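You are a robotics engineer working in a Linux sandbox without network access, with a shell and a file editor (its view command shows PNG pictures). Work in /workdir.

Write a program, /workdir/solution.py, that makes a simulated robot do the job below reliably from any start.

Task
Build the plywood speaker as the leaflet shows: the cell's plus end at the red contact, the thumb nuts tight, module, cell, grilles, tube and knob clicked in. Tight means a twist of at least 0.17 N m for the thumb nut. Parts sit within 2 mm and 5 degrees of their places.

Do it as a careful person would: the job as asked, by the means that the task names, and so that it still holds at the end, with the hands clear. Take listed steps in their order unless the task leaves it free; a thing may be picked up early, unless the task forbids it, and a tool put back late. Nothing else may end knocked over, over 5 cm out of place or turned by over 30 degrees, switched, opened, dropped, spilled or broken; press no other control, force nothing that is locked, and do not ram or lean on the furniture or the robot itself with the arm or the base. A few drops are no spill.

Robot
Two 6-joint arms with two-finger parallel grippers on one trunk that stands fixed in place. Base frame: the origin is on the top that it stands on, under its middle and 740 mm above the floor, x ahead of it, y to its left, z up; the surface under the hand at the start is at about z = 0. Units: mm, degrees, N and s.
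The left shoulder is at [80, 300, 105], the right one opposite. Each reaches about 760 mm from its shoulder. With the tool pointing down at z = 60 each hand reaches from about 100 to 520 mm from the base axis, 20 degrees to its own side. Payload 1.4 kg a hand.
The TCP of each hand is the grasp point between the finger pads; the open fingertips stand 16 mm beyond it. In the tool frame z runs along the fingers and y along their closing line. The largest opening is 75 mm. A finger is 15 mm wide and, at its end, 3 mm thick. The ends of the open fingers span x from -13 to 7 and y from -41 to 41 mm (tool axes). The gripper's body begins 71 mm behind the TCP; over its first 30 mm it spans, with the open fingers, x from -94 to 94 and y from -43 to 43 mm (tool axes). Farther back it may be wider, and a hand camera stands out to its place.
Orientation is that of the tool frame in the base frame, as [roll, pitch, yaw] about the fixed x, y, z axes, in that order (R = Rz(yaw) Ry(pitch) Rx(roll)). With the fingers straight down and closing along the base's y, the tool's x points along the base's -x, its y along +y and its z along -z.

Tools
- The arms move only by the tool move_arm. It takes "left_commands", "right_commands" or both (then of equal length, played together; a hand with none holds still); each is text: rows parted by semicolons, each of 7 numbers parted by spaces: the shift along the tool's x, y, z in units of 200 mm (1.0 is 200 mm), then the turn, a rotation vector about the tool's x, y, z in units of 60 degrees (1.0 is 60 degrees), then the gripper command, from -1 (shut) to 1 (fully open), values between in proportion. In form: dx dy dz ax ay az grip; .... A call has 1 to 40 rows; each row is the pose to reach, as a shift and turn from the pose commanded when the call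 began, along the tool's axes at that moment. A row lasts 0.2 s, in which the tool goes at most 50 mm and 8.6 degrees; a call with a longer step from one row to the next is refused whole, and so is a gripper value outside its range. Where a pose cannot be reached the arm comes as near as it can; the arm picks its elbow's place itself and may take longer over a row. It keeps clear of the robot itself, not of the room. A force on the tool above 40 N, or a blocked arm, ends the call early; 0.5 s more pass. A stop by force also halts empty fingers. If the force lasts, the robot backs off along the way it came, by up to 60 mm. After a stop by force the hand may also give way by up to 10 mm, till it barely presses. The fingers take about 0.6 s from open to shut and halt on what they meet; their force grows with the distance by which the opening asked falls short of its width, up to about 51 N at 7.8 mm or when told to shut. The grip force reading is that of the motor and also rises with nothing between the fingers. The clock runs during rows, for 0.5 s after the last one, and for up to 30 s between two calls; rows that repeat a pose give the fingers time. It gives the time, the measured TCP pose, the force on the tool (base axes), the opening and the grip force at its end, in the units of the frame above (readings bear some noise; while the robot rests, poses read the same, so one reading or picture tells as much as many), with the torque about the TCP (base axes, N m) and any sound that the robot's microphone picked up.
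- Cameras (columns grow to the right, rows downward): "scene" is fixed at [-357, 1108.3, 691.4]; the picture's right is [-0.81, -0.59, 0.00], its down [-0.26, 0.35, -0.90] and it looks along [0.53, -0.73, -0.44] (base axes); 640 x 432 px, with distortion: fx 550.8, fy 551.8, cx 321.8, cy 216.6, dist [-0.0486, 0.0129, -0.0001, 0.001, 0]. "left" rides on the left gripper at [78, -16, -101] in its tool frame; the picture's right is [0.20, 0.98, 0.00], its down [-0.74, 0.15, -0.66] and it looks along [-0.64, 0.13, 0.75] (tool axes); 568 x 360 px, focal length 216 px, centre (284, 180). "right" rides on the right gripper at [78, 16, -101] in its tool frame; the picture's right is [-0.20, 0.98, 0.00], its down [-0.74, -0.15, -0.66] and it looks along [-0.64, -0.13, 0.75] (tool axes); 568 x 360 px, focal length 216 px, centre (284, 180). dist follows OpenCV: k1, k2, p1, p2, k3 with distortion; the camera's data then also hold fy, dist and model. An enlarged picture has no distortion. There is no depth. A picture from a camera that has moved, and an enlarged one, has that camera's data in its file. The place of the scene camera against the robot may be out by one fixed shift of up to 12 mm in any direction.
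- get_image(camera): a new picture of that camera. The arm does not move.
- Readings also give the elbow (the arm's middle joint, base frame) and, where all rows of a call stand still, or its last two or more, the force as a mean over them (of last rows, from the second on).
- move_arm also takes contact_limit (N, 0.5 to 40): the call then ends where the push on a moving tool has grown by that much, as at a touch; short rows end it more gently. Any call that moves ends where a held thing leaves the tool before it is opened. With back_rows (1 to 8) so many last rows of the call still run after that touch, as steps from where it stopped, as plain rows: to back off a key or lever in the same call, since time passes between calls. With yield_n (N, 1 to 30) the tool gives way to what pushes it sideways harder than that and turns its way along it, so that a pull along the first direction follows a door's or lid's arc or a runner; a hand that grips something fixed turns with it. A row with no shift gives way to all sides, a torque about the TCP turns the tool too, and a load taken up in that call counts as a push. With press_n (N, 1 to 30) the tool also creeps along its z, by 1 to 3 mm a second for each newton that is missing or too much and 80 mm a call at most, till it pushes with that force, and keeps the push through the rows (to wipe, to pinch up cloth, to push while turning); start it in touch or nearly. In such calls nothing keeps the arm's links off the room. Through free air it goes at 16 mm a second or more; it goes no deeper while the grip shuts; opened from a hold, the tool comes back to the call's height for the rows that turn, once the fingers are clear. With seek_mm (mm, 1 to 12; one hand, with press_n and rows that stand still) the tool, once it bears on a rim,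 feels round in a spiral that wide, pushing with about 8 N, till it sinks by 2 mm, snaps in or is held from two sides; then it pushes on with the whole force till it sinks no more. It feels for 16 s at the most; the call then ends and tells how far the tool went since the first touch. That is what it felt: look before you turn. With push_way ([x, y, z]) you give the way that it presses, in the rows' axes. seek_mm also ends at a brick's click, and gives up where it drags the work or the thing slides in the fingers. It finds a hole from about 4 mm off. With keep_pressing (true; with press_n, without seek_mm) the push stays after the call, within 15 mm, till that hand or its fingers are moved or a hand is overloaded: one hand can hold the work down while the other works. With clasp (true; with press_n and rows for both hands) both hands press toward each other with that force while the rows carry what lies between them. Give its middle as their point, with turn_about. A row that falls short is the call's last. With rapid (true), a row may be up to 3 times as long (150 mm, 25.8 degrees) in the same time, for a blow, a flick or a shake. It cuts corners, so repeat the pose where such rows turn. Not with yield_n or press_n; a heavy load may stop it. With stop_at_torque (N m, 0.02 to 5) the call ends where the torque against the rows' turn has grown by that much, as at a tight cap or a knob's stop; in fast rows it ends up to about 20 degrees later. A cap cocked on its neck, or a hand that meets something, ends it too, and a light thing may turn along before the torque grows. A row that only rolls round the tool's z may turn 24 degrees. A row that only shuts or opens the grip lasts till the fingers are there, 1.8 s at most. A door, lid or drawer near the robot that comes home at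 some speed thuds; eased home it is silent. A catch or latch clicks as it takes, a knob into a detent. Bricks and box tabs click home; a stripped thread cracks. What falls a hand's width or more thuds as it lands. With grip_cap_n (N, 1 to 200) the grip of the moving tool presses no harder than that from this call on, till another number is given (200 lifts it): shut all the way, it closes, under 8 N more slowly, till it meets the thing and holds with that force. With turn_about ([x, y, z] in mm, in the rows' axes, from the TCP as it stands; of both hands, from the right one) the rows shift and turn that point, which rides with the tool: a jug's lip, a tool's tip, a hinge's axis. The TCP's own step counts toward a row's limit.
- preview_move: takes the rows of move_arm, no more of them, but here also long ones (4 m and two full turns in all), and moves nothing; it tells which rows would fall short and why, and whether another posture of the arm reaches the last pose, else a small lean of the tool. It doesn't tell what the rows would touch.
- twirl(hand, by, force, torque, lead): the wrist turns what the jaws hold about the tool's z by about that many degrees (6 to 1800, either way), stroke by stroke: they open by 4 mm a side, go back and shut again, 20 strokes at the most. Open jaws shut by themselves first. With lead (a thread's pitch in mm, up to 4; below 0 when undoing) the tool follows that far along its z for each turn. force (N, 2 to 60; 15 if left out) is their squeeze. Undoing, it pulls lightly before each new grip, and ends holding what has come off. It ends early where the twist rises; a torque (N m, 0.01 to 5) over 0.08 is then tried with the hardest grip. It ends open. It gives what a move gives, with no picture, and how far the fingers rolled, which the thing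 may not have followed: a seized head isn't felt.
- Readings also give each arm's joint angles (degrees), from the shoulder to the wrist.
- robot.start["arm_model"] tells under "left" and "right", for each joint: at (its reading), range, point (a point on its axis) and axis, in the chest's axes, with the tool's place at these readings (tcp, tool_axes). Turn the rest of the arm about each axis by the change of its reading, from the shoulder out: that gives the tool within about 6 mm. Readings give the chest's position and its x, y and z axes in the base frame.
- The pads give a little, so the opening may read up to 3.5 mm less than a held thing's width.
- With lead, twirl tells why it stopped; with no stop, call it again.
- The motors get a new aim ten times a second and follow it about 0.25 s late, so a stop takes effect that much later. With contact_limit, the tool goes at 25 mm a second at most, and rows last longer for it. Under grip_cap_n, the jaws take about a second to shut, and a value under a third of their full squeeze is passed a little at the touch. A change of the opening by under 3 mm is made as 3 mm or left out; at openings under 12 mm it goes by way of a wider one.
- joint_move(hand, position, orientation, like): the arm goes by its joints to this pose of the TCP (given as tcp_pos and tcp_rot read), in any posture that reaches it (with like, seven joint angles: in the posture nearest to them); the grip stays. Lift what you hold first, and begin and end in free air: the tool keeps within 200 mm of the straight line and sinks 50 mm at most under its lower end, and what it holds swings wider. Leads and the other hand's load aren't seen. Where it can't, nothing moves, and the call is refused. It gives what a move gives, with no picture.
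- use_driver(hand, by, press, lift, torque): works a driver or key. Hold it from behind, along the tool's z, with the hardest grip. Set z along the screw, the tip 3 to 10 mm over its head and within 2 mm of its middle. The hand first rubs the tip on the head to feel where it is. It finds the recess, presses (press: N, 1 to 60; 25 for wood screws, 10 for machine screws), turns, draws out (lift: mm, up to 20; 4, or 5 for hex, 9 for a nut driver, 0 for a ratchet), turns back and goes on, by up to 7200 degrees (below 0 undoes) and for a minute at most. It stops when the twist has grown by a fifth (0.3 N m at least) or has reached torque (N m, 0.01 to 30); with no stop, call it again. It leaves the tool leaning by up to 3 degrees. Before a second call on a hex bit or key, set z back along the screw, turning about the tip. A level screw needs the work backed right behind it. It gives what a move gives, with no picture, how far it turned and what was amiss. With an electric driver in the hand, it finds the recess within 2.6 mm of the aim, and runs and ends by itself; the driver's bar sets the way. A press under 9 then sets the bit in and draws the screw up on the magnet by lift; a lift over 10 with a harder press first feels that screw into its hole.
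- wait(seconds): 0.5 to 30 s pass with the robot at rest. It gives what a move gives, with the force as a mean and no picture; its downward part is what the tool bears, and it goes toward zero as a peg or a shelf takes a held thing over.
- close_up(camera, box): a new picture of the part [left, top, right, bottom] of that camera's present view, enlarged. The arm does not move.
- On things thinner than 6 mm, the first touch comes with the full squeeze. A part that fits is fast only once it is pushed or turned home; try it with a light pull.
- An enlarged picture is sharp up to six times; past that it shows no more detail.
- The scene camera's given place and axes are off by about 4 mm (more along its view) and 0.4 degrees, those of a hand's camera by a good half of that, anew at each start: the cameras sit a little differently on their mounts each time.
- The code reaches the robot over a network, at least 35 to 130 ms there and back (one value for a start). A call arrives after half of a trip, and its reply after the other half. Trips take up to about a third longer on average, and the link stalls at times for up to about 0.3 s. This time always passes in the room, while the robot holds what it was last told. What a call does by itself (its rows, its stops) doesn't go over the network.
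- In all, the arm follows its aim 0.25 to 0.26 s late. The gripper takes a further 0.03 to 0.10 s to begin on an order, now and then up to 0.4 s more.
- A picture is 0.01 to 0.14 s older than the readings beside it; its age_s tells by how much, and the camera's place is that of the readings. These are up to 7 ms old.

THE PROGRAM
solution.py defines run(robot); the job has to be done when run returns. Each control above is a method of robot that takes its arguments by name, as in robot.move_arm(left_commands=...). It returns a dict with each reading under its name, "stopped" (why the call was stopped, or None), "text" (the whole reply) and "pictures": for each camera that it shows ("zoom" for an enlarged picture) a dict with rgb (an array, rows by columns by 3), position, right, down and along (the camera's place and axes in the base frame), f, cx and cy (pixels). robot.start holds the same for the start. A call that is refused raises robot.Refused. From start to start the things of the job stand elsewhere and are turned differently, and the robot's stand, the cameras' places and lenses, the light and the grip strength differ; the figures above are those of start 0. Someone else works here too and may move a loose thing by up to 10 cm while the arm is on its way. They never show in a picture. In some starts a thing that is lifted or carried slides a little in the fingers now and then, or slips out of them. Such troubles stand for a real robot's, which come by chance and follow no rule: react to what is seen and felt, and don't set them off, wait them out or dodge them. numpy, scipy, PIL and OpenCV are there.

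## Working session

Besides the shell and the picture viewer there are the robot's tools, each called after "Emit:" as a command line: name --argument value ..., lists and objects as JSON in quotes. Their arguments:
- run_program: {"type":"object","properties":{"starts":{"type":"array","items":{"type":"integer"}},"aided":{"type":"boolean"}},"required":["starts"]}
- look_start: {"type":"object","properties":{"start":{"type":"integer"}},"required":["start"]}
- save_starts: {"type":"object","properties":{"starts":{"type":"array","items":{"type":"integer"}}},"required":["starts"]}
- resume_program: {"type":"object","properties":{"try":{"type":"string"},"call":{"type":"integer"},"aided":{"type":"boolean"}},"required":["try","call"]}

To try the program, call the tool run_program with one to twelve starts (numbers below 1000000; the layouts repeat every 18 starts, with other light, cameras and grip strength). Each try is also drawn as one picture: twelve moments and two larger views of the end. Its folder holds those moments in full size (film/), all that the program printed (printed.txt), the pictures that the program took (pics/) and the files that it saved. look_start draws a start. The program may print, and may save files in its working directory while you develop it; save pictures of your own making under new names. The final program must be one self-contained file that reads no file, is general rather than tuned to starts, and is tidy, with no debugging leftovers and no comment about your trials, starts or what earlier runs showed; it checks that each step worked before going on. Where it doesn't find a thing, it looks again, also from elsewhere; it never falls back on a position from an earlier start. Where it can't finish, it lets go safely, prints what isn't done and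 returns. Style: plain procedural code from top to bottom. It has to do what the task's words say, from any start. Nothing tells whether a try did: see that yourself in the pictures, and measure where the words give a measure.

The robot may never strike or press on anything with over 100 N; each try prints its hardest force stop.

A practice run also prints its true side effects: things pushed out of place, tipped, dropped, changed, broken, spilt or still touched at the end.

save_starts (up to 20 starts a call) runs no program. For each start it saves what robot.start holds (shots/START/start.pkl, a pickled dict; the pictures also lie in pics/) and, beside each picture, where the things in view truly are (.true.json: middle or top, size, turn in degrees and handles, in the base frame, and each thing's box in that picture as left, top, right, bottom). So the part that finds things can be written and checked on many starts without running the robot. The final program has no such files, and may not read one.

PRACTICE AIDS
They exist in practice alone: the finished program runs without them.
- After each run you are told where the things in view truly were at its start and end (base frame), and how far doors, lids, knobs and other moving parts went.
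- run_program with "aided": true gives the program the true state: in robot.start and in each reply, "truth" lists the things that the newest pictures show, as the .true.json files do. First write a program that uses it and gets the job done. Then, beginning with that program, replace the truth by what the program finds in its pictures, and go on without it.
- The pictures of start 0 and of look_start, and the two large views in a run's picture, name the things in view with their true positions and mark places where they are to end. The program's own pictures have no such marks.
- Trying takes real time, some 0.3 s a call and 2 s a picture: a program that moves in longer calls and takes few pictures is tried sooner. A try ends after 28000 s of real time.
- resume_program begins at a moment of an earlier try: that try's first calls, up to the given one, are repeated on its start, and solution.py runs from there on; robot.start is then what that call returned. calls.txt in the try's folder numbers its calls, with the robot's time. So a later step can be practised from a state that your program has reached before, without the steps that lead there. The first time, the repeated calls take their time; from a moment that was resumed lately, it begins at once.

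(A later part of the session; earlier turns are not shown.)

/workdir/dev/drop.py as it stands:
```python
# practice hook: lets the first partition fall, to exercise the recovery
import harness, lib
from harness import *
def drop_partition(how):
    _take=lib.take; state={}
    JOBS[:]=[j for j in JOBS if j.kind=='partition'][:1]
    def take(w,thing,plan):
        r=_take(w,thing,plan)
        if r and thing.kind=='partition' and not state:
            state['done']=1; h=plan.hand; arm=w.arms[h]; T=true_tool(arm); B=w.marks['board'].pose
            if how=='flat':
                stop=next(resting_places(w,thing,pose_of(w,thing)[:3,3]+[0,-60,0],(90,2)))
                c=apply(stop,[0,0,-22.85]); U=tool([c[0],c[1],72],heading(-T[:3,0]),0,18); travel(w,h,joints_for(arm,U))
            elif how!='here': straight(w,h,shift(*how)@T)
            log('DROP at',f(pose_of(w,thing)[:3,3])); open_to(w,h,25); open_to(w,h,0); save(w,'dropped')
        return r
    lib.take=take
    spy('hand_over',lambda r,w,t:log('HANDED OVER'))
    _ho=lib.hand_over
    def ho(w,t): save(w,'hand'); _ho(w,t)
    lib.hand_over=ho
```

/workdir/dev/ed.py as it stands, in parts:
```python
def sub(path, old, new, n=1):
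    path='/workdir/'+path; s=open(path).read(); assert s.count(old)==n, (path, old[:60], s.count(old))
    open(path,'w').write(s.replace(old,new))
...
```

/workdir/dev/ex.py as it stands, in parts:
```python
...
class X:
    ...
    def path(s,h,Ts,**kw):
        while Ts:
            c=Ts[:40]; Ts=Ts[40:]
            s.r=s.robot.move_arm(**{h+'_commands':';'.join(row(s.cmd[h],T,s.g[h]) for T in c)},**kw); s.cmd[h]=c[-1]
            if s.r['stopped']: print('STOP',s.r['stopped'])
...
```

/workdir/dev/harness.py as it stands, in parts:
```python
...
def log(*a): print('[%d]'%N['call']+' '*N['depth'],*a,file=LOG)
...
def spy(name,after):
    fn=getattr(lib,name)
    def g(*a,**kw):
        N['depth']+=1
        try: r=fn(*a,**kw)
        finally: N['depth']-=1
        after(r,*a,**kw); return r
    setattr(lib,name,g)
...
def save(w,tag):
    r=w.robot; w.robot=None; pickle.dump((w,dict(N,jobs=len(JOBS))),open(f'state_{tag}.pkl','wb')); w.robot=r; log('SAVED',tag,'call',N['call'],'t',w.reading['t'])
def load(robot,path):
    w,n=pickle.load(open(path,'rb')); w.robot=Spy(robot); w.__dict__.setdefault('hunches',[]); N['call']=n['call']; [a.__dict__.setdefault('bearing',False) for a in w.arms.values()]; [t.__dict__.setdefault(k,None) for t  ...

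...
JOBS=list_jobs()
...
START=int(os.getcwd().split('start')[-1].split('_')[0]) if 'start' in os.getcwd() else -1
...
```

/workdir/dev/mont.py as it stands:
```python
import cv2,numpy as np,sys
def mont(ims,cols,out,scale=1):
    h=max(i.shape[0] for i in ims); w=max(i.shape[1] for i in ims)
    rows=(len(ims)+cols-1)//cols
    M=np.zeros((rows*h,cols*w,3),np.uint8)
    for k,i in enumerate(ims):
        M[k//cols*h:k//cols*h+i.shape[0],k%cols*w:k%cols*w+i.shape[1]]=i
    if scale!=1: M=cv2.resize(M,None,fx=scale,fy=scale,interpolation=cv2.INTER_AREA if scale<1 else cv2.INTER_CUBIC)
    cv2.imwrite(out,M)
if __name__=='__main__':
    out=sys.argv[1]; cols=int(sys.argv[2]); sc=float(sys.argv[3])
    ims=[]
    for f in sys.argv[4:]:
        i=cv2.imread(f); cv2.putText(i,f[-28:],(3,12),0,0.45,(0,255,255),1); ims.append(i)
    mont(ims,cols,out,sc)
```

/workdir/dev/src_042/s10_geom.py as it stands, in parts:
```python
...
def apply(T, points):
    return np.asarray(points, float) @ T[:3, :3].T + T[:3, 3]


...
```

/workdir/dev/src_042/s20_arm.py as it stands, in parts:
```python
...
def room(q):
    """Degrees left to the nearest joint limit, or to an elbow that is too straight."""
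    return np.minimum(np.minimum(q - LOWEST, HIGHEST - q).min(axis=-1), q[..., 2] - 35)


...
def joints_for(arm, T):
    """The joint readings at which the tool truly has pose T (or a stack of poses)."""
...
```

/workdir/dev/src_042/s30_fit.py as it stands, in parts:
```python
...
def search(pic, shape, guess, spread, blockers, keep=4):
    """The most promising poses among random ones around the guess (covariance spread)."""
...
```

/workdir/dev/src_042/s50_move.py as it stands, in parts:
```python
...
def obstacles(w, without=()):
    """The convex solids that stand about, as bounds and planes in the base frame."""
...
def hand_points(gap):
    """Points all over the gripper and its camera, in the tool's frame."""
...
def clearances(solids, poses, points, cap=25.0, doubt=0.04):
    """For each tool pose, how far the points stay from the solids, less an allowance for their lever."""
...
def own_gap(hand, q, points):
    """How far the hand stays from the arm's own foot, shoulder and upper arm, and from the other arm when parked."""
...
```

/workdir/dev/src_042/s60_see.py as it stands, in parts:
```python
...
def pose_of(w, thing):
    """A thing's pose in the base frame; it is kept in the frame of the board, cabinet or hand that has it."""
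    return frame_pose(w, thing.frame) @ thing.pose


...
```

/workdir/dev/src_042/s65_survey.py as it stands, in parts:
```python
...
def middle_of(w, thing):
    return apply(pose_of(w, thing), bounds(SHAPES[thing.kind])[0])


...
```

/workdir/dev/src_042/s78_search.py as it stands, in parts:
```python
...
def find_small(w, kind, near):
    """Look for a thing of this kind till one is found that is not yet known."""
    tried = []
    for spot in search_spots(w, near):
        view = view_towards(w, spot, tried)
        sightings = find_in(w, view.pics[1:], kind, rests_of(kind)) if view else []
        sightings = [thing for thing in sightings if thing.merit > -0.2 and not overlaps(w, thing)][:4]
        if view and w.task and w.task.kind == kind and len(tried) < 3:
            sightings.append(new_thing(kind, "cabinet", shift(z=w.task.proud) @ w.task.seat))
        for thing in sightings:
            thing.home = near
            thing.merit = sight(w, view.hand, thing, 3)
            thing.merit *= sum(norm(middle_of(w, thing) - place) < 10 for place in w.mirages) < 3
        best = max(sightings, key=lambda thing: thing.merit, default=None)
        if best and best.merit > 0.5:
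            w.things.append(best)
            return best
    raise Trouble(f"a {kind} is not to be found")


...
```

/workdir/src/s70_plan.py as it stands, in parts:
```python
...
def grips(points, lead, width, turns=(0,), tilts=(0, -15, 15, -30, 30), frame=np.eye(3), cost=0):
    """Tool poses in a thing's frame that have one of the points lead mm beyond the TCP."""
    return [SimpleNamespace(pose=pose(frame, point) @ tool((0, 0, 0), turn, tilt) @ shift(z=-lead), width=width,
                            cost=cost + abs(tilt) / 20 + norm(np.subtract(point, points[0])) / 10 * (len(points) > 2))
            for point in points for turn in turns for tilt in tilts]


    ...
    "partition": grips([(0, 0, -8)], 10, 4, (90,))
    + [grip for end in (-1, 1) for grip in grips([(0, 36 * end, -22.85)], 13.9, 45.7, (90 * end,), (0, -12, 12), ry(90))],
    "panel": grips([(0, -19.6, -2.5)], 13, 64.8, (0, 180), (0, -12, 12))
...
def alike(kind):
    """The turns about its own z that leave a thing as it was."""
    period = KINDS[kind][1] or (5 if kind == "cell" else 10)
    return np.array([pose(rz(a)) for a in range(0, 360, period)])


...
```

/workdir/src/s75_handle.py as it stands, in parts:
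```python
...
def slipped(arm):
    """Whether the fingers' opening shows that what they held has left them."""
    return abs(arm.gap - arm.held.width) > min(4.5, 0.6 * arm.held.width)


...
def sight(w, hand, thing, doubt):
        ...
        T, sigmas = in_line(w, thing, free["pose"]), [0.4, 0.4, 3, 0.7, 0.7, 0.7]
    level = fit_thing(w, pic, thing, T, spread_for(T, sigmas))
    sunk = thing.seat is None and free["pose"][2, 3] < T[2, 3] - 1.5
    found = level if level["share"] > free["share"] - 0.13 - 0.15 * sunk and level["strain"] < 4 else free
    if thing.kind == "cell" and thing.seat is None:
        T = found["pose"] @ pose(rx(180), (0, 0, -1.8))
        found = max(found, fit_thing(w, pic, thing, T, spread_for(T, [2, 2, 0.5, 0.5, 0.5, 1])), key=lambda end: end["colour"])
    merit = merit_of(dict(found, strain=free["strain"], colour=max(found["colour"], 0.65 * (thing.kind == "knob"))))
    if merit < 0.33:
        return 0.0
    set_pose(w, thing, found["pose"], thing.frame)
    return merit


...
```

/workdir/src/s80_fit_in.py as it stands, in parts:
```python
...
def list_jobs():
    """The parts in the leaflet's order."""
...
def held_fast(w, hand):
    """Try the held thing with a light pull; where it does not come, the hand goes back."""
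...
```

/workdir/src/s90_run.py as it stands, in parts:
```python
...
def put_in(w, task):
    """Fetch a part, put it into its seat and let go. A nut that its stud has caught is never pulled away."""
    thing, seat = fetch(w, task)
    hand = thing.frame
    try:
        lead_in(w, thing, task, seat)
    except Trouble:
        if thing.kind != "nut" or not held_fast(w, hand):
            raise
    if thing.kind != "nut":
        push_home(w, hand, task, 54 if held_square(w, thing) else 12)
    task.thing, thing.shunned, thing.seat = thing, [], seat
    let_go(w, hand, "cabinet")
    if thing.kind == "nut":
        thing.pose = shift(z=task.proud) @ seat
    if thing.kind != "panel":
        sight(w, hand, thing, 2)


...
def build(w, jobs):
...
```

Emit:
run_program --starts '[72,73,74,75,77]'

```text
start 72: the program ran to its end; ended at 1967 s after 1368 calls; force stops 0; side effects: none; picture: runs/043_start72/film.png
truly, at the start (base frame, mm): speaker cabinet middle [260.0, 123.0, 49.0], turned -90.0 degrees; speaker front panel middle [410.0, 123.0, 24.0], turned -90.0 degrees; partition middle [340.0, 323.0, 34.0], turned -90.0 degrees; loudspeaker driver middle [448.0, 323.0, 28.0], turned -90.0 degrees; partition middle [340.0, 383.0, 34.0], turned -90.0 degrees; loudspeaker driver middle [466.0, 523.0, 21.0], turned 174.0 degrees; amplifier module middle [230.0, 328.0, 39.0], turned -90.0 degrees; rechargeable cell middle [230.0, 418.0, 22.0], turned -90.0 degrees; thumb nut middle [241.0, -44.0, 19.0], turned -23.0 degrees; thumb nut middle [305.0, -82.0, 19.0], turned -63.0 degrees; thumb nut middle [242.0, -172.0, 19.0], turned -127.0 degrees; thumb nut middle [306.0, -183.0, 19.0], turned -146.0 degrees; grille middle [464.0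, -64.0, 16.0], turned -161.0 degrees; grille middle [492.0, -192.0, 16.0], turned 109.0 degrees; bass tube middle [350.0, -82.0, 26.0], turned -90.0 degrees; round knob middle [360.0, -160.0, 19.0], turned 16.0 degrees
truly, at the end (base frame, mm): speaker cabinet middle [241.0, 85.0, 49.0], turned -90.0 degrees; speaker front panel middle [240.0, 85.0, 73.0], turned -90.0 degrees; loudspeaker driver middle [240.0, 1.0, 65.0], turned 32.0 degrees; loudspeaker driver middle [241.0, 168.0, 65.0], turned 32.0 degrees; rechargeable cell middle [263.0, 85.0, 36.0], turned -91.0 degrees; thumb nut middle [281.0, 208.0, 83.0], turned -41.0 degrees; thumb nut middle [201.0, 208.0, 83.0], turned -74.0 degrees; thumb nut middle [201.0, -38.0, 83.0], turned -146.0 degrees; thumb nut middle [281.0, -38.0, 83.0], turned -85.0 degrees; grille middle [241.0, 1.0, 81.0], turned 170.0 degrees; grille middle [240.0, 169.0, 81.0], turned 90.0 degrees; bass tube middle [262.0, 85.0, 69.0], turned -88.0 degrees; round knob middle [217.0, 85.0, 86.0], turned 57.0 degrees; folded grey t-shirt middle [364.0, -441.0, 29.0], turned -89.0 degrees; folded grey t-shirt middle [381.0, -436.0, 9.0], turned -91.0 degrees; banana plug middle [154.0, -502.0, 6.0], turned 0.0 degrees
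[307] trouble: out of reach
[1130] trouble: the fingers do not get to the grille

start 73: the program ran to its end; ended at 350 s after 257 calls; force stops 0; side effects: none; picture: runs/043_start73/film.png
truly, at the start (base frame, mm): speaker cabinet middle [210.0, -27.0, 49.0], turned -90.0 degrees; speaker front panel middle [360.0, -27.0, 24.0], turned -90.0 degrees; partition middle [290.0, 173.0, 34.0], turned -90.0 degrees; loudspeaker driver middle [398.0, 173.0, 28.0], turned -90.0 degrees; partition middle [290.0, 233.0, 34.0], turned -90.0 degrees; loudspeaker driver middle [438.0, 286.0, 28.0], turned -133.0 degrees; amplifier module middle [180.0, 178.0, 39.0], turned -90.0 degrees; rechargeable cell middle [143.0, 279.0, 20.0], turned 110.0 degrees; thumb nut middle [178.0, -190.0, 19.0], turned 67.0 degrees; thumb nut middle [230.0, -227.0, 19.0], turned -90.0 degrees; thumb nut middle [146.0, -265.0, 19.0], turned 126.0 degrees; thumb nut middle [212.0, -279.0, 19.0], turned -180.0 degrees; grille middle [390.0, -232.0, 16.0], turned -90.0 degrees; grille middle [416.0, -345.0, 16.0], turned 65.0 degrees; bass tube middle [300.0, -232.0, 26.0], turned -90.0 degrees; round knob middle [300.0, -302.0, 19.0], turned -90.0 degrees
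truly, at the end (base frame, mm): speaker cabinet middle [188.0, 7.0, 49.0], turned -90.0 degrees; speaker front panel middle [360.0, -27.0, 24.0], turned -90.0 degrees; partition middle [188.0, -36.0, 48.0], turned 90.0 degrees; loudspeaker driver middle [398.0, 173.0, 28.0], turned -90.0 degrees; partition middle [290.0, 233.0, 34.0], turned -90.0 degrees; loudspeaker driver middle [438.0, 286.0, 28.0], turned -133.0 degrees; amplifier module middle [180.0, 178.0, 39.0], turned -90.0 degrees; rechargeable cell middle [143.0, 279.0, 20.0], turned 110.0 degrees; thumb nut middle [178.0, -190.0, 19.0], turned 67.0 degrees; thumb nut middle [230.0, -227.0, 19.0], turned -90.0 degrees; thumb nut middle [146.0, -265.0, 19.0], turned 126.0 degrees; thumb nut middle [212.0, -279.0, 19.0], turned -180.0 degrees; grille middle [390.0, -232.0, 16.0], turned -90.0 degrees; grille middle [416.0, -345.0, 16.0], turned 65.0 degrees; bass tube middle [300.0, -232.0, 26.0], turned -90.0 degrees; round knob middle [300.0, -302.0, 19.0], turned -90.0 degrees
[179] trouble: the partition has slipped from the fingers

start 74: the program ran to its end; ended at 354 s after 270 calls; force stops 0; side effects: none; picture: runs/043_start74/film.png
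truly, at the start (base frame, mm): speaker cabinet middle [210.0, 23.0, 49.0], turned -90.0 degrees; speaker front panel middle [360.0, 23.0, 24.0], turned -90.0 degrees; partition middle [290.0, 223.0, 34.0], turned -90.0 degrees; loudspeaker driver middle [398.0, 223.0, 28.0], turned -90.0 degrees; partition middle [290.0, 283.0, 34.0], turned -90.0 degrees; loudspeaker driver middle [405.0, 419.0, 20.0], turned -179.0 degrees; amplifier module middle [180.0, 228.0, 39.0], turned -90.0 degrees; rechargeable cell middle [180.0, 318.0, 22.0], turned -90.0 degrees; thumb nut middle [148.0, -193.0, 19.0], turned 126.0 degrees; thumb nut middle [226.0, -154.0, 19.0], turned -113.0 degrees; thumb nut middle [144.0, -236.0, 19.0], turned -80.0 degrees; thumb nut middle [199.0, -236.0, 19.0], turned 50.0 degrees; grille middle [390.0, -182.0, 16.0], turned -90.0 degrees; grille middle [371.0, -270.0, 16.0], turned -171.0 degrees; bass tube middle [319.0, -207.0, 26.0], turned 2.0 degrees; folded grey t-shirt middle [314.0, -541.0, 29.0], turned -89.0 degrees
truly, at the end (base frame, mm): speaker cabinet middle [189.0, 15.0, 49.0], turned -90.0 degrees; speaker front panel middle [360.0, 23.0, 24.0], turned -90.0 degrees; partition middle [189.0, -29.0, 48.0], turned 90.0 degrees; loudspeaker driver middle [398.0, 223.0, 28.0], turned -90.0 degrees; partition middle [290.0, 283.0, 34.0], turned -90.0 degrees; loudspeaker driver middle [405.0, 419.0, 20.0], turned -179.0 degrees; amplifier module middle [180.0, 228.0, 39.0], turned -90.0 degrees; rechargeable cell middle [180.0, 318.0, 22.0], turned -90.0 degrees; thumb nut middle [148.0, -193.0, 19.0], turned 126.0 degrees; thumb nut middle [226.0, -154.0, 19.0], turned -113.0 degrees; thumb nut middle [144.0, -236.0,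 19.0], turned -80.0 degrees; thumb nut middle [199.0, -236.0, 19.0], turned 50.0 degrees; grille middle [390.0, -182.0, 16.0], turned -90.0 degrees; grille middle [371.0, -270.0, 16.0], turned -171.0 degrees; bass tube middle [319.0, -207.0, 26.0], turned 2.0 degrees; round knob middle [300.0, -252.0, 19.0], turned -90.0 degrees
[191] trouble: the partition has slipped from the fingers

start 75: the program ran to its end; ended at 259 s after 207 calls; force stops 0; side effects: none; picture: runs/043_start75/film.png
truly, at the start (base frame, mm): speaker cabinet middle [260.0, -30.0, 49.0], turned -90.0 degrees; speaker front panel middle [410.0, -29.0, 24.0], turned -90.0 degrees; partition middle [340.0, 170.0, 34.0], turned -90.0 degrees; loudspeaker driver middle [448.0, 171.0, 28.0], turned -90.0 degrees; partition middle [339.0, 230.0, 34.0], turned -90.0 degrees; loudspeaker driver middle [488.0, 369.0, 21.0], turned 11.0 degrees; amplifier module middle [230.0, 175.0, 39.0], turned -90.0 degrees; rechargeable cell middle [191.0, 269.0, 20.0], turned 123.0 degrees; thumb nut middle [226.0, -230.0, 19.0], turned -90.0 degrees; thumb nut middle [281.0, -230.0, 19.0], turned -90.0 degrees; thumb nut middle [213.0, -324.0, 19.0], turned 78.0 degrees; thumb nut middle [290.0, -336.0, 19.0], turned -94.0 degrees; grille middle [437.0, -212.0, 16.0], turned 81.0 degrees; grille middle [508.0, -358.0, 14.0], turned -137.0 degrees; bass tube middle [351.0, -235.0, 26.0], turned -90.0 degrees; round knob middle [352.0, -305.0, 19.0], turned -90.0 degrees
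truly, at the end (base frame, mm): speaker cabinet middle [239.0, 6.0, 49.0], turned -90.0 degrees; speaker front panel middle [410.0, -29.0, 24.0], turned -90.0 degrees; partition middle [383.0, 292.0, 13.0], turned -5.0 degrees; loudspeaker driver middle [448.0, 171.0, 28.0], turned -90.0 degrees; partition middle [239.0, -39.0, 48.0], turned -90.0 degrees; loudspeaker driver middle [488.0, 369.0, 21.0], turned 11.0 degrees; amplifier module middle [230.0, 175.0, 39.0], turned -90.0 degrees; rechargeable cell middle [191.0, 269.0, 20.0], turned 123.0 degrees; thumb nut middle [226.0, -230.0, 19.0], turned -90.0 degrees; thumb nut middle [281.0, -230.0, 19.0], turned -90.0 degrees; thumb nut middle [213.0, -324.0, 19.0], turned 78.0 degrees; thumb nut middle [290.0, -336.0, 19.0], turned -94.0 degrees; grille middle [437.0, -212.0, 16.0], turned 81.0 degrees; grille middle [508.0, -358.0, 14.0], turned -137.0 degrees; bass tube middle [351.0, -235.0, 26.0], turned -90.0 degrees; round knob middle [352.0, -305.0, 19.0], turned -90.0 degrees
[90] trouble: the partition has slipped from the fingers

start 77: the program ran to its end; ended at 324 s after 238 calls; force stops 0; side effects: none; picture: runs/043_start77/film.png
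truly, at the start (base frame, mm): speaker cabinet middle [206.0, 70.0, 44.0], turned 47.0 degrees; speaker front panel middle [410.0, 73.0, 24.0], turned -90.0 degrees; partition middle [340.0, 273.0, 34.0], turned -90.0 degrees; loudspeaker driver middle [448.0, 273.0, 28.0], turned -90.0 degrees; partition middle [340.0, 333.0, 34.0], turned -90.0 degrees; loudspeaker driver middle [474.0, 420.0, 28.0], turned 172.0 degrees; amplifier module middle [230.0, 278.0, 39.0], turned -90.0 degrees; rechargeable cell middle [230.0, 368.0, 22.0], turned -90.0 degrees; thumb nut middle [196.0, -105.0, 19.0], turned 159.0 degrees; thumb nut middle [264.0, -104.0, 19.0], turned -6.0 degrees; thumb nut middle [242.0, -165.0, 19.0], turned 92.0 degrees; thumb nut middle [273.0, -216.0, 19.0], turned 127.0 degrees; grille middle [440.0, -132.0, 16.0], turned -90.0 degrees; grille middle [469.0, -239.0, 16.0], turned 14.0 degrees; bass tube middle [350.0, -132.0, 26.0], turned -90.0 degrees; round knob middle [360.0, -216.0, 19.0], turned 43.0 degrees
truly, at the end (base frame, mm): speaker cabinet middle [240.0, 64.0, 49.0], turned -90.0 degrees; speaker front panel middle [410.0, 73.0, 24.0], turned -90.0 degrees; partition middle [387.0, 394.0, 13.0], turned -17.0 degrees; loudspeaker driver middle [448.0, 273.0, 28.0], turned -90.0 degrees; partition middle [240.0, 20.0, 48.0], turned -90.0 degrees; loudspeaker driver middle [474.0, 420.0, 28.0], turned 172.0 degrees; amplifier module middle [230.0, 278.0, 39.0], turned -90.0 degrees; rechargeable cell middle [230.0, 368.0, 22.0], turned -90.0 degrees; thumb nut middle [196.0, -105.0, 19.0], turned 159.0 degrees; thumb nut middle [264.0, -104.0, 19.0], turned -6.0 degrees; thumb nut middle [242.0, -165.0, 19.0], turned 92.0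 degrees; thumb nut middle [273.0, -216.0, 19.0], turned 127.0 degrees; grille middle [440.0, -132.0, 16.0], turned -90.0 degrees; grille middle [469.0, -239.0, 16.0], turned 14.0 degrees; bass tube middle [350.0, -132.0, 26.0], turned -90.0 degrees; round knob middle [360.0, -216.0, 19.0], turned 43.0 degrees
[118] trouble: the partition has slipped from the fingers
```

```bash
cd /workdir && for s in 73 74 75 77; do echo == $s; sed -n '/DROP at/,$p' runs/043_start$s/log.txt | grep -E "DROP|PRINT|FOUND|PLAN|HANDED|FINAL|SAVED|!|open_to|held" | cut -c1-150 | head -26; done; echo; grep -E "PRINT|PLAN (nut|cab)|tighten" runs/043_start72/log.txt | cut -c1-130
```

```text
== 73
[174] DROP at (283.9 174.9 81.4)
[176] SAVED dropped call 176 t 225.6
[179] PRINT trouble: the partition has slipped from the fingers
[213] FOUND partition (284.5 175.1 56.8) tilt 0 merit 0.90
[213] PLAN partition (285 175 57) left cost 2.7 lean 0 stop None t=285
[222] open_to 0 gap 3.2 force 54
[224] held (-0.0 -0.2 1.1) z (-0.001 0.006 -1.000) gap 3.2
[227]  held (-0.2 -0.1 1.0) z (0.011 -0.001 -1.000) gap 3.2
[238]  held (-0.2 -0.1 1.0) z (0.011 -0.002 -1.000) gap 3.2
[246]   held (-0.0 -0.2 1.1) z (0.005 0.000 -1.000) gap 3.2
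[251] open_to 22 gap 22.3 force 0
[254] FINAL partition (-0.14 -0.00 -1.73)(-0.1 0.0 0.0)
[257] SAVED end call 257 t 350.1
== 74
[186] DROP at (293.1 198.8 101.4)
[188] SAVED dropped call 188 t 241.1
[191] PRINT trouble: the partition has slipped from the fingers
[227] FOUND partition (293.6 199.1 56.6) tilt 0 merit 0.97
[227] PLAN partition (294 199 57) left cost 3.4 lean 0 stop None t=289
[235] open_to 0 gap 2.9 force 55
[237] held (-0.8 -0.1 1.9) z (0.001 -0.002 -1.000) gap 2.9
[240]  held (-0.9 -0.1 1.9) z (0.002 -0.002 -1.000) gap 2.9
[248]  held (-0.8 -0.1 1.9) z (0.002 -0.003 -1.000) gap 2.9
[251]  held (-0.8 -0.1 1.9) z (0.002 -0.003 -1.000) gap 2.9
[259]   held (-0.7 -0.1 2.0) z (-0.001 -0.006 -1.000) gap 2.9
[264] open_to 22 gap 22.1 force 0
[267] FINAL partition (-0.35 -0.06 -0.50)(-0.1 -0.0 -0.0)
[270] SAVED end call 270 t 354.3
== 75
[85] DROP at (380.8 292.5 69.1)
[87] SAVED dropped call 87 t 121.2
[90] PRINT trouble: the partition has slipped from the fingers
[153] FOUND partition (380.8 306.6 13.0) tilt 90 merit 0.81
[153] PLAN partition (334 223 57) left cost 4.7 lean 0 stop None t=192
[161] open_to 0 gap 3.0 force 54
[163] held (-0.6 -0.1 1.8) z (-0.000 0.001 -1.000) gap 3.0
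[166]  held (-0.7 0.1 1.8) z (0.003 0.000 -1.000) gap 3.0
[175]  held (-0.8 0.1 1.8) z (0.003 0.002 -1.000) gap 3.0
[188]  held (-0.8 0.1 1.8) z (0.002 0.001 -1.000) gap 3.0
[196]   held (-0.6 0.0 1.9) z (0.004 0.000 -1.000) gap 3.0
[201] open_to 22 gap 22.0 force 0
[204] FINAL partition (0.15 0.03 -0.91)(0.1 -0.0 0.0)
[207] SAVED end call 207 t 259.1
== 77
[113] DROP at (389.3 399.6 71.7)
[115] SAVED dropped call 115 t 178.3
[118] PRINT trouble: the partition has slipped from the fingers
[200] FOUND partition (389.2 411.1 13.0) tilt 90 merit 0.97
[200] PLAN partition (341 330 57) left cost 3.3 lean 0 stop None t=270
[209] open_to 0 gap 3.3 force 51
[211] held (-0.1 -0.0 1.0) z (0.008 0.006 -1.000) gap 3.3
[214]  held (-0.2 0.1 1.0) z (0.008 0.004 -1.000) gap 3.3
[219]  held (-0.3 0.1 0.9) z (0.010 0.004 -1.000) gap 3.3
[227]   held (-0.1 0.0 1.0) z (0.010 0.000 -1.000) gap 3.3
[232] open_to 22 gap 22.2 force 0
[235] FINAL partition (-0.13 -0.05 0.29)(0.1 0.0 -0.0)
[238] SAVED end call 238 t 323.5

[54] PLAN nut (252 -40 26) left cost 3.5 lean 0 stop None t=42
[76] PLAN cabinet (266 127 71) left cost 0.7 lean 0 stop None t=102
[290] PLAN nut (317 -76 26) left cost 4.2 lean 0 stop None t=358
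[307] PRINT trouble: out of reach
[320] PLAN nut (321 -84 26) left cost 4.5 lean 0 stop None t=390
[471] tighten 0.36 0.16/0.16 0.15/0.15 0.18/0.19 0.24/0.24 0.23/0.25 0.24/0.31 0.28/0.31 0.28/0.33 0.32/0.32 0.33/0.37 0.39/0.41 c
[476] PLAN nut (411 -46 26) left cost 3.8 lean 0 stop None t=644
[619] tighten 0.35 0.10/0.20 0.16/0.21 0.16/0.21 0.21/0.26 0.28/0.28 0.25/0.33 0.33/0.33 0.37/0.39 cab (245.9 88.1 70.5) -87.7
[624] PLAN nut (256 -167 26) right cost 2.8 lean 0 stop None t=887
[767] tighten 0.37 0.18/0.26 0.28/0.29 0.28/0.32 0.32/0.37 0.16/0.19 0.25/0.38 0.37/0.37 0.37/0.46 cab (247.1 90.0 70.5) -88.2
[772] PLAN nut (320 -174 26) right cost 3.6 lean 0 stop None t=1138
[912] tighten 0.34 0.04/0.18 0.07/0.18 0.17/0.24 0.21/0.26 0.30/0.35 0.32/0.42 0.36/0.36 cab (247.0 90.6 70.6) -88.4
[1130] PRINT trouble: the fingers do not get to the grille
```

```bash
cd /workdir; cat > solution.py <<'EOF'
import sys; sys.path.insert(0,'/workdir/dev')
from harness import *
def run(robot):
    w=load(robot,f'/workdir/runs/043_start{START}/state_end.pkl')
    JOBS[:]=[j for j in list_jobs() if j.kind=='partition'][1:]
    spy('hand_over',lambda r,w,t:log('HANDED OVER'))
    _ho=lib.hand_over
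    def ho(w,t): save(w,'hand'); _ho(w,t)
    lib.hand_over=ho
    lib.build(w,JOBS); save(w,'end')
EOF
sed -n '/^\[290\] PLAN/,/^\[320\] PLAN/p' runs/043_start72/log.txt | cut -c1-150; grep -B14 "do not get to the grille" runs/043_start72/log.txt | cut -c1-330
```

```text
[290] PLAN nut (317 -76 26) left cost 4.2 lean 0 stop None t=358
[291] travel left (316.8 -78.5 64.5) q (52 52 42 85 88 52) miss (0.1 -0.2 -0.5 0.1 0.1 -0.0)
[292] fit#199 speaker z1.0 e0.91 c1.00 n150 s1.8 d (-0.8 -0.9 0.0) (0.4 0.2 0.2)
[292] fit#200 board z1.0 e0.73 c0.76 n112 s6.4 d (1.7 -0.3 5.0) (0.7 -0.4 -0.3)
[293] fit#201 nut z3.6 e0.77 c0.97 n101 s0.6 d (0.2 0.2 0.8) (-0.3 -0.5 0.0)
[293] fit#202 nut z3.6 e0.75 c0.97 n99 s0.8 d (0.4 0.1 0.1) (-0.1 -0.2 -0.0)
[296] settle True tol 1.5 (-0.1 0.0 -1.1) (0.5 -0.1 0.1)
[297] fit#203 speaker z1.0 e0.92 c1.00 n130 s2.7 d (-1.5 -1.0 1.2) (0.4 0.3 0.2)
[297] fit#204 board z1.0 e0.72 c0.80 n116 s5.5 d (-0.1 -0.8 4.2) (0.6 -0.5 -0.3)
[298] fit#205 nut z3.6 e0.81 c0.99 n107 s1.1 d (-1.3 -0.0 0.1) (-0.1 -0.0 -0.0)
[298] fit#206 nut z3.6 e0.81 c0.99 n107 s0.8 d (0.1 0.0 0.1) (-0.1 -0.1 -0.0)
[302] settle True tol 0.8 (-0.3 0.5 -0.2) (0.2 -0.0 0.0)
[303] open_to 0 gap 20.8 force 51
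[305]  fit#207 nut z3.6 e0.78 c0.99 n70 s0.8 d (0.1 -0.0 0.1) (-0.2 -0.4 -0.0)
[305] held (-0.4 -0.0 4.7) z (0.007 0.003 -1.000) gap 20.8
[306]     ! move_arm stopped in row 6 (left hand): the held thing left the tool; the commanded pose is now the measured one [] 
[307] PRINT trouble: out of reach
[310]  travel left (239.5 370.8 161.7) q (-18 -7 103 84 90 -8) miss (-0.2 -0.6 0.0 -0.2 0.1 -0.2)
[311]  travel right (293.5 -93.3 139.7) q (39 7 94 71 90 2) miss (-0.2 0.2 -0.3 0.1 -0.6 0.2)
[312]  fit#208 speaker z1.0 e0.82 c1.00 n390 s1.2 d (-0.2 0.3 -0.8) (0.1 0.2 -0.1)
[312]  fit#209 board z1.0 e0.76 c0.91 n295 s2.3 d (1.6 0.2 0.9) (0.1 -0.1 -0.0)
[316]  fit#210 speaker z1.0 e0.81 c0.99 n388 s1.7 d (-0.6 0.1 -0.4) (0.1 0.4 -0.0)
[316]  fit#211 board z1.0 e0.76 c0.92 n294 s1.2 d (0.7 -0.0 0.2) (0.0 0.2 0.0)
[317]  fit#212 nut z3.6 e0.71 c1.00 n94 s0.9 d (-0.3 -0.4 0.4) (2.4 -1.6 0.1)
[317]  best_rest tilt 6 -> 6
[317]  fit#213 nut z3.6 e0.72 c1.00 n95 s0.3 d (-0.1 -0.1 0.2) (0.1 -0.1 0.0)
[317]  fit#214 nut z3.6 e0.70 c1.00 n94 s0.6 d (0.0 0.0 0.1) (-0.1 -0.2 -0.0)
[318]  fit#215 speaker z1.0 e0.81 c1.00 n389 s1.7 d (-0.5 0.1 -0.3) (0.0 0.4 0.0)
[318]  fit#216 board z1.0 e0.76 c0.93 n293 s1.1 d (0.5 -0.1 0.1) (0.0 0.2 0.0)
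[319]  fit#217 nut z3.6 e0.45 c1.00 n57 s0.5 d (-0.4 -0.1 0.4) (0.7 0.3 1.0)
[319]  best_rest tilt 88 -> 0
[319]  fit#218 nut z3.6 e0.73 c1.00 n97 s1.5 d (-0.5 -0.5 0.3) (3.4 -4.2 0.0)
[319]  fit#219 nut z3.6 e0.68 c1.00 n90 s0.6 d (-0.1 0.0 0.1) (-0.0 -0.1 -0.0)
[320]  fit#220 speaker z1.0 e0.81 c0.96 n385 s1.7 d (-0.5 0.1 -0.3) (0.0 0.5 0.0)
[320]  fit#221 board z1.0 e0.76 c0.93 n292 s1.1 d (0.5 -0.2 0.0) (0.0 0.3 -0.0)
[320] FOUND nut (321.3 -84.0 26.2) tilt 0 merit 0.70
[320] PLAN nut (321 -84 26) left cost 4.5 lean 0 stop None t=390
[1114] SAVED 12 call 1114 t 1633.3
[1114] ===== grille t=1633 wall 4230
[1114] PLAN grille (506 -177 21) right cost 14.7 lean 18 stop None t=1633
[1115] travel left (240.0 369.8 161.2) q (-18 -6 103 85 90 -8) miss (0.2 -0.1 -0.2 0.2 0.1 -0.1)
[1116] travel right (506.7 -175.5 49.7) q (26 45 65 75 110 -92) miss (-0.0 0.8 0.0 -0.5 0.9 -0.0)
[1117] fit#709 board z1.0 e0.87 c1.00 n74 s3.0 d (2.3 2.8 0.6) (-0.3 -0.1 -0.2)
[1118] fit#710 grille z2.8 e0.77 c0.86 n345 s0.7 d (0.7 -3.0 0.2) (0.6 0.7 0.0)
[1118] fit#711 grille z2.8 e0.76 c0.86 n346 s0.8 d (0.0 0.0 0.0) (0.2 0.3 0.0)
[1121] settle True tol 1.5 (-0.5 0.1 -2.0) (-0.1 0.1 -0.0)
[1122] fit#712 board z1.0 e0.87 c1.00 n66 s1.9 d (0.2 1.3 0.5) (-0.3 -0.0 0.1)
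[1123] fit#713 grille z3.1 e0.74 c0.82 n334 s0.4 d (-0.2 0.2 0.6) (-0.0 0.2 0.0)
[1123] fit#714 grille z3.1 e0.74 c0.82 n335 s0.9 d (0.0 0.2 0.1) (0.1 0.3 0.0)
[1130] settle False tol 0.8 (0.0 -1.1 2.8) (-0.4 -0.2 0.0)
[1130] TRACE goal (25 46 68 71 108 -92) (-0.1 -0.2 -0.1 0.4 0.4 -0.1) (-0.0 -0.2 -0.2 0.4 0.3 -0.1) (-0.1 -0.2 -0.2 0.4 0.4 -0.1) (-0.0 -0.2 -0.2 0.4 0.3 -0.1) (-0.0 -0.2 -0.1 0.3 0.4 -0.1) (-0.0 -0.2 -0.1 0.3 0.3 -0.1) (0.0 -0.2 -0.1 0.4 0.4 -0.0)
[1130] PRINT trouble: the fingers do not get to the grille
```

Emit:
resume_program --try "043_start75" --call 207

```text
start 75: the program ran to its end; ended at 282 s after 22 calls; force stops 0; side effects: none; picture: runs/044_start75/film.png
truly, at the start (base frame, mm): speaker cabinet middle [260.0, -30.0, 49.0], turned -90.0 degrees; speaker front panel middle [410.0, -29.0, 24.0], turned -90.0 degrees; partition middle [340.0, 170.0, 34.0], turned -90.0 degrees; loudspeaker driver middle [448.0, 171.0, 28.0], turned -90.0 degrees; partition middle [339.0, 230.0, 34.0], turned -90.0 degrees; loudspeaker driver middle [488.0, 369.0, 21.0], turned 11.0 degrees; amplifier module middle [230.0, 175.0, 39.0], turned -90.0 degrees; rechargeable cell middle [191.0, 269.0, 20.0], turned 123.0 degrees; thumb nut middle [226.0, -230.0, 19.0], turned -90.0 degrees; thumb nut middle [281.0, -230.0, 19.0], turned -90.0 degrees; thumb nut middle [213.0, -324.0, 19.0], turned 78.0 degrees; thumb nut middle [290.0, -336.0, 19.0], turned -94.0 degrees; grille middle [437.0, -212.0, 16.0], turned 81.0 degrees; grille middle [508.0, -358.0, 14.0], turned -137.0 degrees; bass tube middle [351.0, -235.0, 26.0], turned -90.0 degrees; round knob middle [352.0, -305.0, 19.0], turned -90.0 degrees
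truly, at the end (base frame, mm): speaker cabinet middle [239.0, 6.0, 49.0], turned -90.0 degrees; speaker front panel middle [410.0, -29.0, 24.0], turned -90.0 degrees; partition middle [383.0, 292.0, 13.0], turned -5.0 degrees; loudspeaker driver middle [448.0, 171.0, 28.0], turned -90.0 degrees; partition middle [239.0, -39.0, 48.0], turned -90.0 degrees; loudspeaker driver middle [488.0, 369.0, 21.0], turned 11.0 degrees; amplifier module middle [230.0, 175.0, 39.0], turned -90.0 degrees; rechargeable cell middle [191.0, 269.0, 20.0], turned 123.0 degrees; thumb nut middle [226.0, -230.0, 19.0], turned -90.0 degrees; thumb nut middle [281.0, -230.0, 19.0], turned -90.0 degrees; thumb nut middle [213.0, -324.0, 19.0], turned 78.0 degrees; thumb nut middle [290.0, -336.0, 19.0], turned -94.0 degrees; grille middle [437.0, -212.0, 16.0], turned 81.0 degrees; grille middle [508.0, -358.0, 14.0], turned -137.0 degrees; bass tube middle [351.0, -235.0, 26.0], turned -90.0 degrees; round knob middle [352.0, -305.0, 19.0], turned -90.0 degrees
[207] trouble: the partition is not where it was
```

```bash
cd /workdir && grep -vE "fit#|travel|settle" runs/044_start75/log.txt | cut -c1-200 | head -30; cat runs/044_start75/printed.txt | tail; grep -n -A16 "^def held_fast" src/s8*.py
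```

```text
[207] SAVED 14 call 207 t 259.1
[207] ===== partition t=259 wall 219
[207] PRINT trouble: the partition is not where it was
[228] FOUND partition (230.2 47.2 70.1) tilt 0 merit 0.54
[228] FINAL partition (-2.55 0.47 -0.33)(-0.2 -0.2 -0.0)
[229] SAVED end call 229 t 282.3
[207] trouble: the partition is not where it was
src/s80_fit_in.py:132:def held_fast(w, hand):
src/s80_fit_in.py-133-    """Try the held thing with a light pull; where it does not come, the hand goes back."""
src/s80_fit_in.py-134-    arm = w.arms[hand]
src/s80_fit_in.py-135-    if not arm.sure:
src/s80_fit_in.py-136-        resync(w, hand)
src/s80_fit_in.py-137-    before = true_tool(arm)
src/s80_fit_in.py-138-    straight(w, hand, shift(z=7) @ before)
src/s80_fit_in.py-139-    if true_tool(arm)[2, 3] - before[2, 3] > 3.2:
src/s80_fit_in.py-140-        return False
src/s80_fit_in.py-141-    straight(w, hand, before)
src/s80_fit_in.py-142-    loosen(w, "cabinet", [2, 2, 0.3, 0.2, 0.2, 1.5])
src/s80_fit_in.py-143-    return True
src/s80_fit_in.py-144-
src/s80_fit_in.py-145-
src/s80_fit_in.py-146-def feel_depth(w, thing, task, seat):
src/s80_fit_in.py-147-    """A small thing that bears higher than it can lies further along the line of sight than it seems."""
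src/s80_fit_in.py-148-    arm, excess = w.arms[thing.frame], misfit(w, thing, seat, task.foot)[2] - task.entry
```

```bash
cd /workdir && tail -12 runs/044_start75/log.txt | cut -c1-150; sed -n '/^def merit_of/,/^def middle/p' src/s65_survey.py; for r in runs/042_start* runs/043_start*; do grep -B4 "FINAL partition" $r/log.txt | grep "partition z" | tail -2 | awk '{printf "%s %s %s; ",$5,$6,$7}'; done; echo; grep "partition z" runs/044_start75/log.txt | cut -c1-100 | head -20
cat > dev/t_pass2.py <<'EOF'
from lib import *
import sys
for S in (75,77):
    w,n=pickle.load(open(f'/workdir/runs/043_start{S}/state_end.pkl','rb'))
    B=w.marks['board'].pose
    th=[t for t in w.things if t.kind=='partition' and not t.done][0]; sol=obstacles(w,[th]); print(S,apply(inv(B),middle_of(w,th)),pose_of(w,th)[:3,:3].round(2).tolist())
    P=(pose_of(w,th)@alike('partition'))
    for k in range(5,11):
        for U in P@GRIPS['partition'][k].pose:
            if U[2,2]<0:
                q=joints_for(w.arms['left'],U); hp=hand_points(50); c=np.array([clearances(sol,U[None],p[None],8)[0] for p in hp])
                print(k,'room %.0f'%room(q),q.round(),' clr %.1f at %s -> %s own %.0f|'%(c.min(),hp[c.argmin()].round(),apply(inv(B)@U,hp[c.argmin()]).round(),own_gap('left',q,hp)))
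EOF
cd dev; python3 t_pass2.py
```

```text
[226]  fit#26 partition z3.6 e0.49 c0.80 n85 s1.3 d (-0.3 0.5 -1.1) (4.2 -0.3 -1.8)
[226]  fit#27 partition z3.6 e0.36 c0.80 n60 s2.0 d (-0.7 -4.5 -0.0) (-0.3 0.2 -0.1)
[227]  fit#28 cabinet z1.0 e0.91 c0.98 n334 s0.3 d (-0.1 0.0 -0.1) (-0.0 -0.0 -0.0)
[227]  fit#29 panel z1.0 e0.81 c1.00 n425 s0.5 d (-0.0 0.1 -0.2) (-0.0 -0.0 -0.1)
[227]  fit#30 board z1.0 e0.74 c0.97 n189 s2.2 d (-0.4 -1.5 0.2) (0.1 0.0 0.1)
[228]  fit#31 cabinet z2.8 e0.86 c1.00 n141 s0.4 d (-0.1 0.2 0.2) (-0.0 -0.0 -0.0)
[228]  fit#32 partition z2.8 e0.38 c1.00 n7 s1.2 d (0.5 2.7 -0.1) (-0.1 0.2 3.7)
[228]  fit#33 partition z2.8 e0.54 c1.00 n11 s0.5 d (-0.0 -0.1 -0.2) (-0.1 0.0 -0.8)
[228] FOUND partition (230.2 47.2 70.1) tilt 0 merit 0.54
[228] FINAL partition (-2.55 0.47 -0.33)(-0.2 -0.2 -0.0)
[229] travel left (239.0 369.8 161.5) q (-20 -6 102 85 90 -10) miss (0.1 -0.4 -0.1 0.3 -0.2 -0.1)
[229] SAVED end call 229 t 282.3
def merit_of(found):
    return found["share"] * found["colour"] * min(1.0, 4.5 / max(found["strain"], 1)) ** 2


def middle_of(w, thing):
e0.75 c1.00 n66; e0.73 c1.00 n59; e0.79 c1.00 n77; e0.75 c1.00 n69; e0.78 c1.00 n69; e0.76 c1.00 n62; e0.76 c1.00 n66; e0.76 c1.00 n69; e0.72 c0.79 n65; e0.71 c0.72 n58; e0.79 c1.00 n68; e0.79 c1.00 n72; e0.84 c1.00 n74; e0.82 c1.00 n75; e0.81 c1.00 n83; e0.77 c1.00 n70; e0.69 c1.00 n63; e0.69 c1.00 n63; e0.80 c1.00 n84; e0.81 c1.00 n66; e0.88 c1.00 n106; e0.85 c1.00 n78; e0.79 c1.00 n77; e0.78 c1.00 n71; e0.84 c1.00 n73; e0.85 c1.00 n110; 
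[214]  fit#8 partition z3.6 e0.33 c1.00 n29 s3.3 d (-0.0 6.1 3.8) (-5.1 4.5 -3.2)
[214]  fit#9 partition z3.6 e0.28 c1.00 n23 s0.9 d (0.2 -0.4 -1.3) (-0.0 0.1 -0.0)
[222]  fit#16 partition z3.6 e0.57 c0.80 n106 s0.5 d (-0.1 -0.4 -0.1) (1.0 -1.3 -1.0)
[222]  fit#17 partition z3.6 e0.40 c0.80 n73 s2.1 d (-3.0 -3.5 -0.2) (0.4 -0.2 0.2)
[224]  fit#21 partition z3.6 e0.62 c1.00 n126 s2.3 d (2.1 -2.1 2.7) (2.5 4.5 2.3)
[224]  fit#22 partition z3.6 e0.61 c0.75 n123 s1.8 d (-4.0 1.2 -0.2) (-0.2 0.1 -0.6)
[226]  fit#26 partition z3.6 e0.49 c0.80 n85 s1.3 d (-0.3 0.5 -1.1) (4.2 -0.3 -1.8)
[226]  fit#27 partition z3.6 e0.36 c0.80 n60 s2.0 d (-0.7 -4.5 -0.0) (-0.3 0.2 -0.1)
[228]  fit#32 partition z2.8 e0.38 c1.00 n7 s1.2 d (0.5 2.7 -0.1) (-0.1 0.2 3.7)
[228]  fit#33 partition z2.8 e0.54 c1.00 n11 s0.5 d (-0.0 -0.1 -0.2) (-0.1 0.0 -0.8)
75 [ 44.33 321.51   1.91] [[0.01, -1.0, 0.03], [0.0, 0.03, 1.0], [-1.0, -0.01, 0.0]]
5 room -62 [   2.   -1.  129.   52.   90. -180.]  clr 0.1 at [-4. 28. 16.] -> [  3. 294.  -1.] own 129|
6 room -62 [   2.  -11.  142.   38.   90. -180.]  clr -0.8 at [-4. 28. 16.] -> [  4. 294.  -1.] own 112|
7 room -62 [   1.   10.  116.   67.   89. -180.]  clr -1.2 at [ 7. 28. 16.] -> [ 14. 294.  -2.] own 145|
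8 room 26 [ 1. 32. 86. 62. 90. -0.]  clr -1.3 at [-10. -29.  10.] -> [ 89. 292.   6.] own 144|
9 room 8 [ 1. 45. 67. 80. 89. -0.]  clr -1.9 at [-10. -29.  10.] -> [ 90. 292.   4.] own 110|
10 room 43 [  1.  21. 102.  45.  90.  -0.]  clr -0.7 at [  7. -28.  16.] -> [ 74. 293.  -1.] own 158|
77 [ 46.51 320.68   2.02] [[0.02, -1.0, 0.02], [-0.0, 0.02, 1.0], [-1.0, -0.02, -0.0]]
5 room -48 [-20.   4. 124.  53.  93. 166.]  clr -0.2 at [ -4. -28.  16.] -> [  6. 348.  -1.] own 140|
6 room -45 [-23.  -5. 137.  38.  88. 163.]  clr -1.1 at [ -4. -28.  16.] -> [  6. 348.  -2.] own 127|
7 room -51 [-17.  14. 111.  67.  96. 169.]  clr -1.4 at [  7. -28.  16.] -> [ 17. 348.  -2.] own 155|
8 room 23 [-12.  36.  80.  65.  93.  -7.]  clr -3.7 at [-33.  30. -14.] -> [115. 351.  31.] own 144|
9 room 4 [-11.  49.  60.  84.  95.  -6.]  clr -5.4 at [-33.  30. -14.] -> [120. 351.  24.] own 100|
10 room 40 [-14.  24.  97.  48.  90.  -8.]  clr -1.0 at [ -7. -28.  13.] -> [ 89. 293.   5.] own 164|
```

```bash
cd /workdir && python3 - <<'EOF'
import re,glob,collections
c=collections.defaultdict(list)
for f in glob.glob('/workdir/runs/04[23]_start*/log.txt'):
    for l in open(f):
        m=re.search(r'fit#\d+ (\w+) z[\d.]+ e([\d.]+) c([\d.]+) n(\d+)',l)
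        if m and float(m[2])*float(m[3])>0.33: c[m[1]].append(int(m[4]))
import numpy as np
for k,v in c.items(): v=np.array(v); print(k,len(v),np.percentile(v,[0,1,5,50]).round(),(v<20).sum())
EOF
grep -n '"count"\|count=' src/s30_fit.py; sed -n '/^def support/,/^def turned/p' src/s65_survey.py
```

```text
cabinet 710 [ 34.  54.  85. 262.] 0
panel 539 [ 38.  59.  76. 238.] 0
board 1692 [  4.  24.  49. 161.] 14
partition 286 [ 29.  29.  36. 104.] 0
nut 1392 [ 16.  57.  65. 101.] 2
cell 131 [ 72.  98. 104. 153.] 0
module 115 [129. 129. 131. 148.] 0
speaker 1616 [ 33.  38.  42. 147.] 0
driver 204 [ 75.  89.  99. 161.] 0
grille 259 [151. 263. 267. 337.] 0
knob 63 [ 25.  27.  28. 143.] 0
tube 108 [108. 108. 110. 132.] 0
161:    result = {"T": T, "share": 0.0, "count": 0.0, "info": np.zeros((6, 6))}
178:    return {"T": T, "share": float(found.mean()), "count": float(found.sum()), "info": info}
238:        return result["share"] * result["count"] ** 0.3 * (1 - 0.004 * off @ weight @ off)
def support(found):
    """How many more edges speak for a fit than against it."""
    return found["count"] * (1 - 0.45 / max(found["share"], 0.01))


def turned_round(w, pics, name):
```

```bash
cd /workdir && python3 - <<'EOF'
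import sys; sys.path.insert(0,'/workdir/dev')
from ed import *
sub('src/s75_handle.py','    if merit < 0.33:\n','    if merit < 0.33 or found["count"] < 20:\n')
sub('src/s70_plan.py','''    + [grip for end in (-1, 1) for grip in grips([(0, 36 * end, -22.85)], 13.9, 45.7, (90 * end,), (0, -12, 12), ry(90))],''',
'''    + [grip for end in (-1, 1) for lead, tilts in ((13.9, (0,)), (14.6, (-12, 12)))
       for grip in grips([(0, y * end, -22.85) for y in (36, 26, 16)], lead, 45.7, (90 * end,), tilts, ry(90))],''')
sub('src/s78_search.py','''        if best and best.merit > 0.5:''','''        if best and best.merit > (0.66 if kind == "partition" else 0.5):''')
sub('src/s90_run.py','if thing.kind != "nut" or not held_fast(w, hand):','if thing.kind != "nut" or slipped(w.arms[hand]) or not held_fast(w, hand):')
EOF
grep -n "held = None\|held, " src/s8*.py; grep -h "FOUND partition" runs/04*/log.txt | head
```

```text
[207] FOUND partition (291.3 283.2 56.7) tilt 0 merit 0.90
[61] FOUND partition (338.1 270.4 56.8) tilt 0 merit 0.91
[61] FOUND partition (285.9 222.7 56.7) tilt 0 merit 0.87
[213] FOUND partition (284.5 175.1 56.8) tilt 0 merit 0.90
[227] FOUND partition (293.6 199.1 56.6) tilt 0 merit 0.97
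[153] FOUND partition (380.8 306.6 13.0) tilt 90 merit 0.81
[63] FOUND partition (338.0 269.5 56.8) tilt 0 merit 0.93
[200] FOUND partition (389.2 411.1 13.0) tilt 90 merit 0.97
[228] FOUND partition (230.2 47.2 70.1) tilt 0 merit 0.54
```

Emit:
resume_program --try "043_start75" --call 207

```text
start 75: the program ran to its end; ended at 343 s after 62 calls; force stops 0; side effects: none; picture: runs/045_start75/film.png
truly, at the start (base frame, mm): speaker cabinet middle [260.0, -30.0, 49.0], turned -90.0 degrees; speaker front panel middle [410.0, -29.0, 24.0], turned -90.0 degrees; partition middle [340.0, 170.0, 34.0], turned -90.0 degrees; loudspeaker driver middle [448.0, 171.0, 28.0], turned -90.0 degrees; partition middle [339.0, 230.0, 34.0], turned -90.0 degrees; loudspeaker driver middle [488.0, 369.0, 21.0], turned 11.0 degrees; amplifier module middle [230.0, 175.0, 39.0], turned -90.0 degrees; rechargeable cell middle [191.0, 269.0, 20.0], turned 123.0 degrees; thumb nut middle [226.0, -230.0, 19.0], turned -90.0 degrees; thumb nut middle [281.0, -230.0, 19.0], turned -90.0 degrees; thumb nut middle [213.0, -324.0, 19.0], turned 78.0 degrees; thumb nut middle [290.0, -336.0, 19.0], turned -94.0 degrees; grille middle [437.0, -212.0, 16.0], turned 81.0 degrees; grille middle [508.0, -358.0, 14.0], turned -137.0 degrees; bass tube middle [351.0, -235.0, 26.0], turned -90.0 degrees; round knob middle [352.0, -305.0, 19.0], turned -90.0 degrees
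truly, at the end (base frame, mm): speaker cabinet middle [238.0, 6.0, 49.0], turned -90.0 degrees; speaker front panel middle [410.0, -29.0, 24.0], turned -90.0 degrees; partition middle [238.0, 49.0, 48.0], turned -90.0 degrees; loudspeaker driver middle [448.0, 171.0, 28.0], turned -90.0 degrees; partition middle [239.0, -39.0, 48.0], turned -90.0 degrees; loudspeaker driver middle [488.0, 369.0, 21.0], turned 11.0 degrees; amplifier module middle [230.0, 175.0, 39.0], turned -90.0 degrees; rechargeable cell middle [191.0, 269.0, 20.0], turned 123.0 degrees; thumb nut middle [226.0, -230.0, 19.0], turned -90.0 degrees; thumb nut middle [281.0, -230.0, 19.0], turned -90.0 degrees; thumb nut middle [213.0, -324.0, 19.0], turned 78.0 degrees; thumb nut middle [290.0, -336.0, 19.0], turned -94.0 degrees; grille middle [437.0, -212.0, 16.0], turned 81.0 degrees; grille middle [508.0, -358.0, 14.0], turned -137.0 degrees; bass tube middle [351.0, -235.0, 26.0], turned -90.0 degrees; round knob middle [352.0, -305.0, 19.0], turned -90.0 degrees
```

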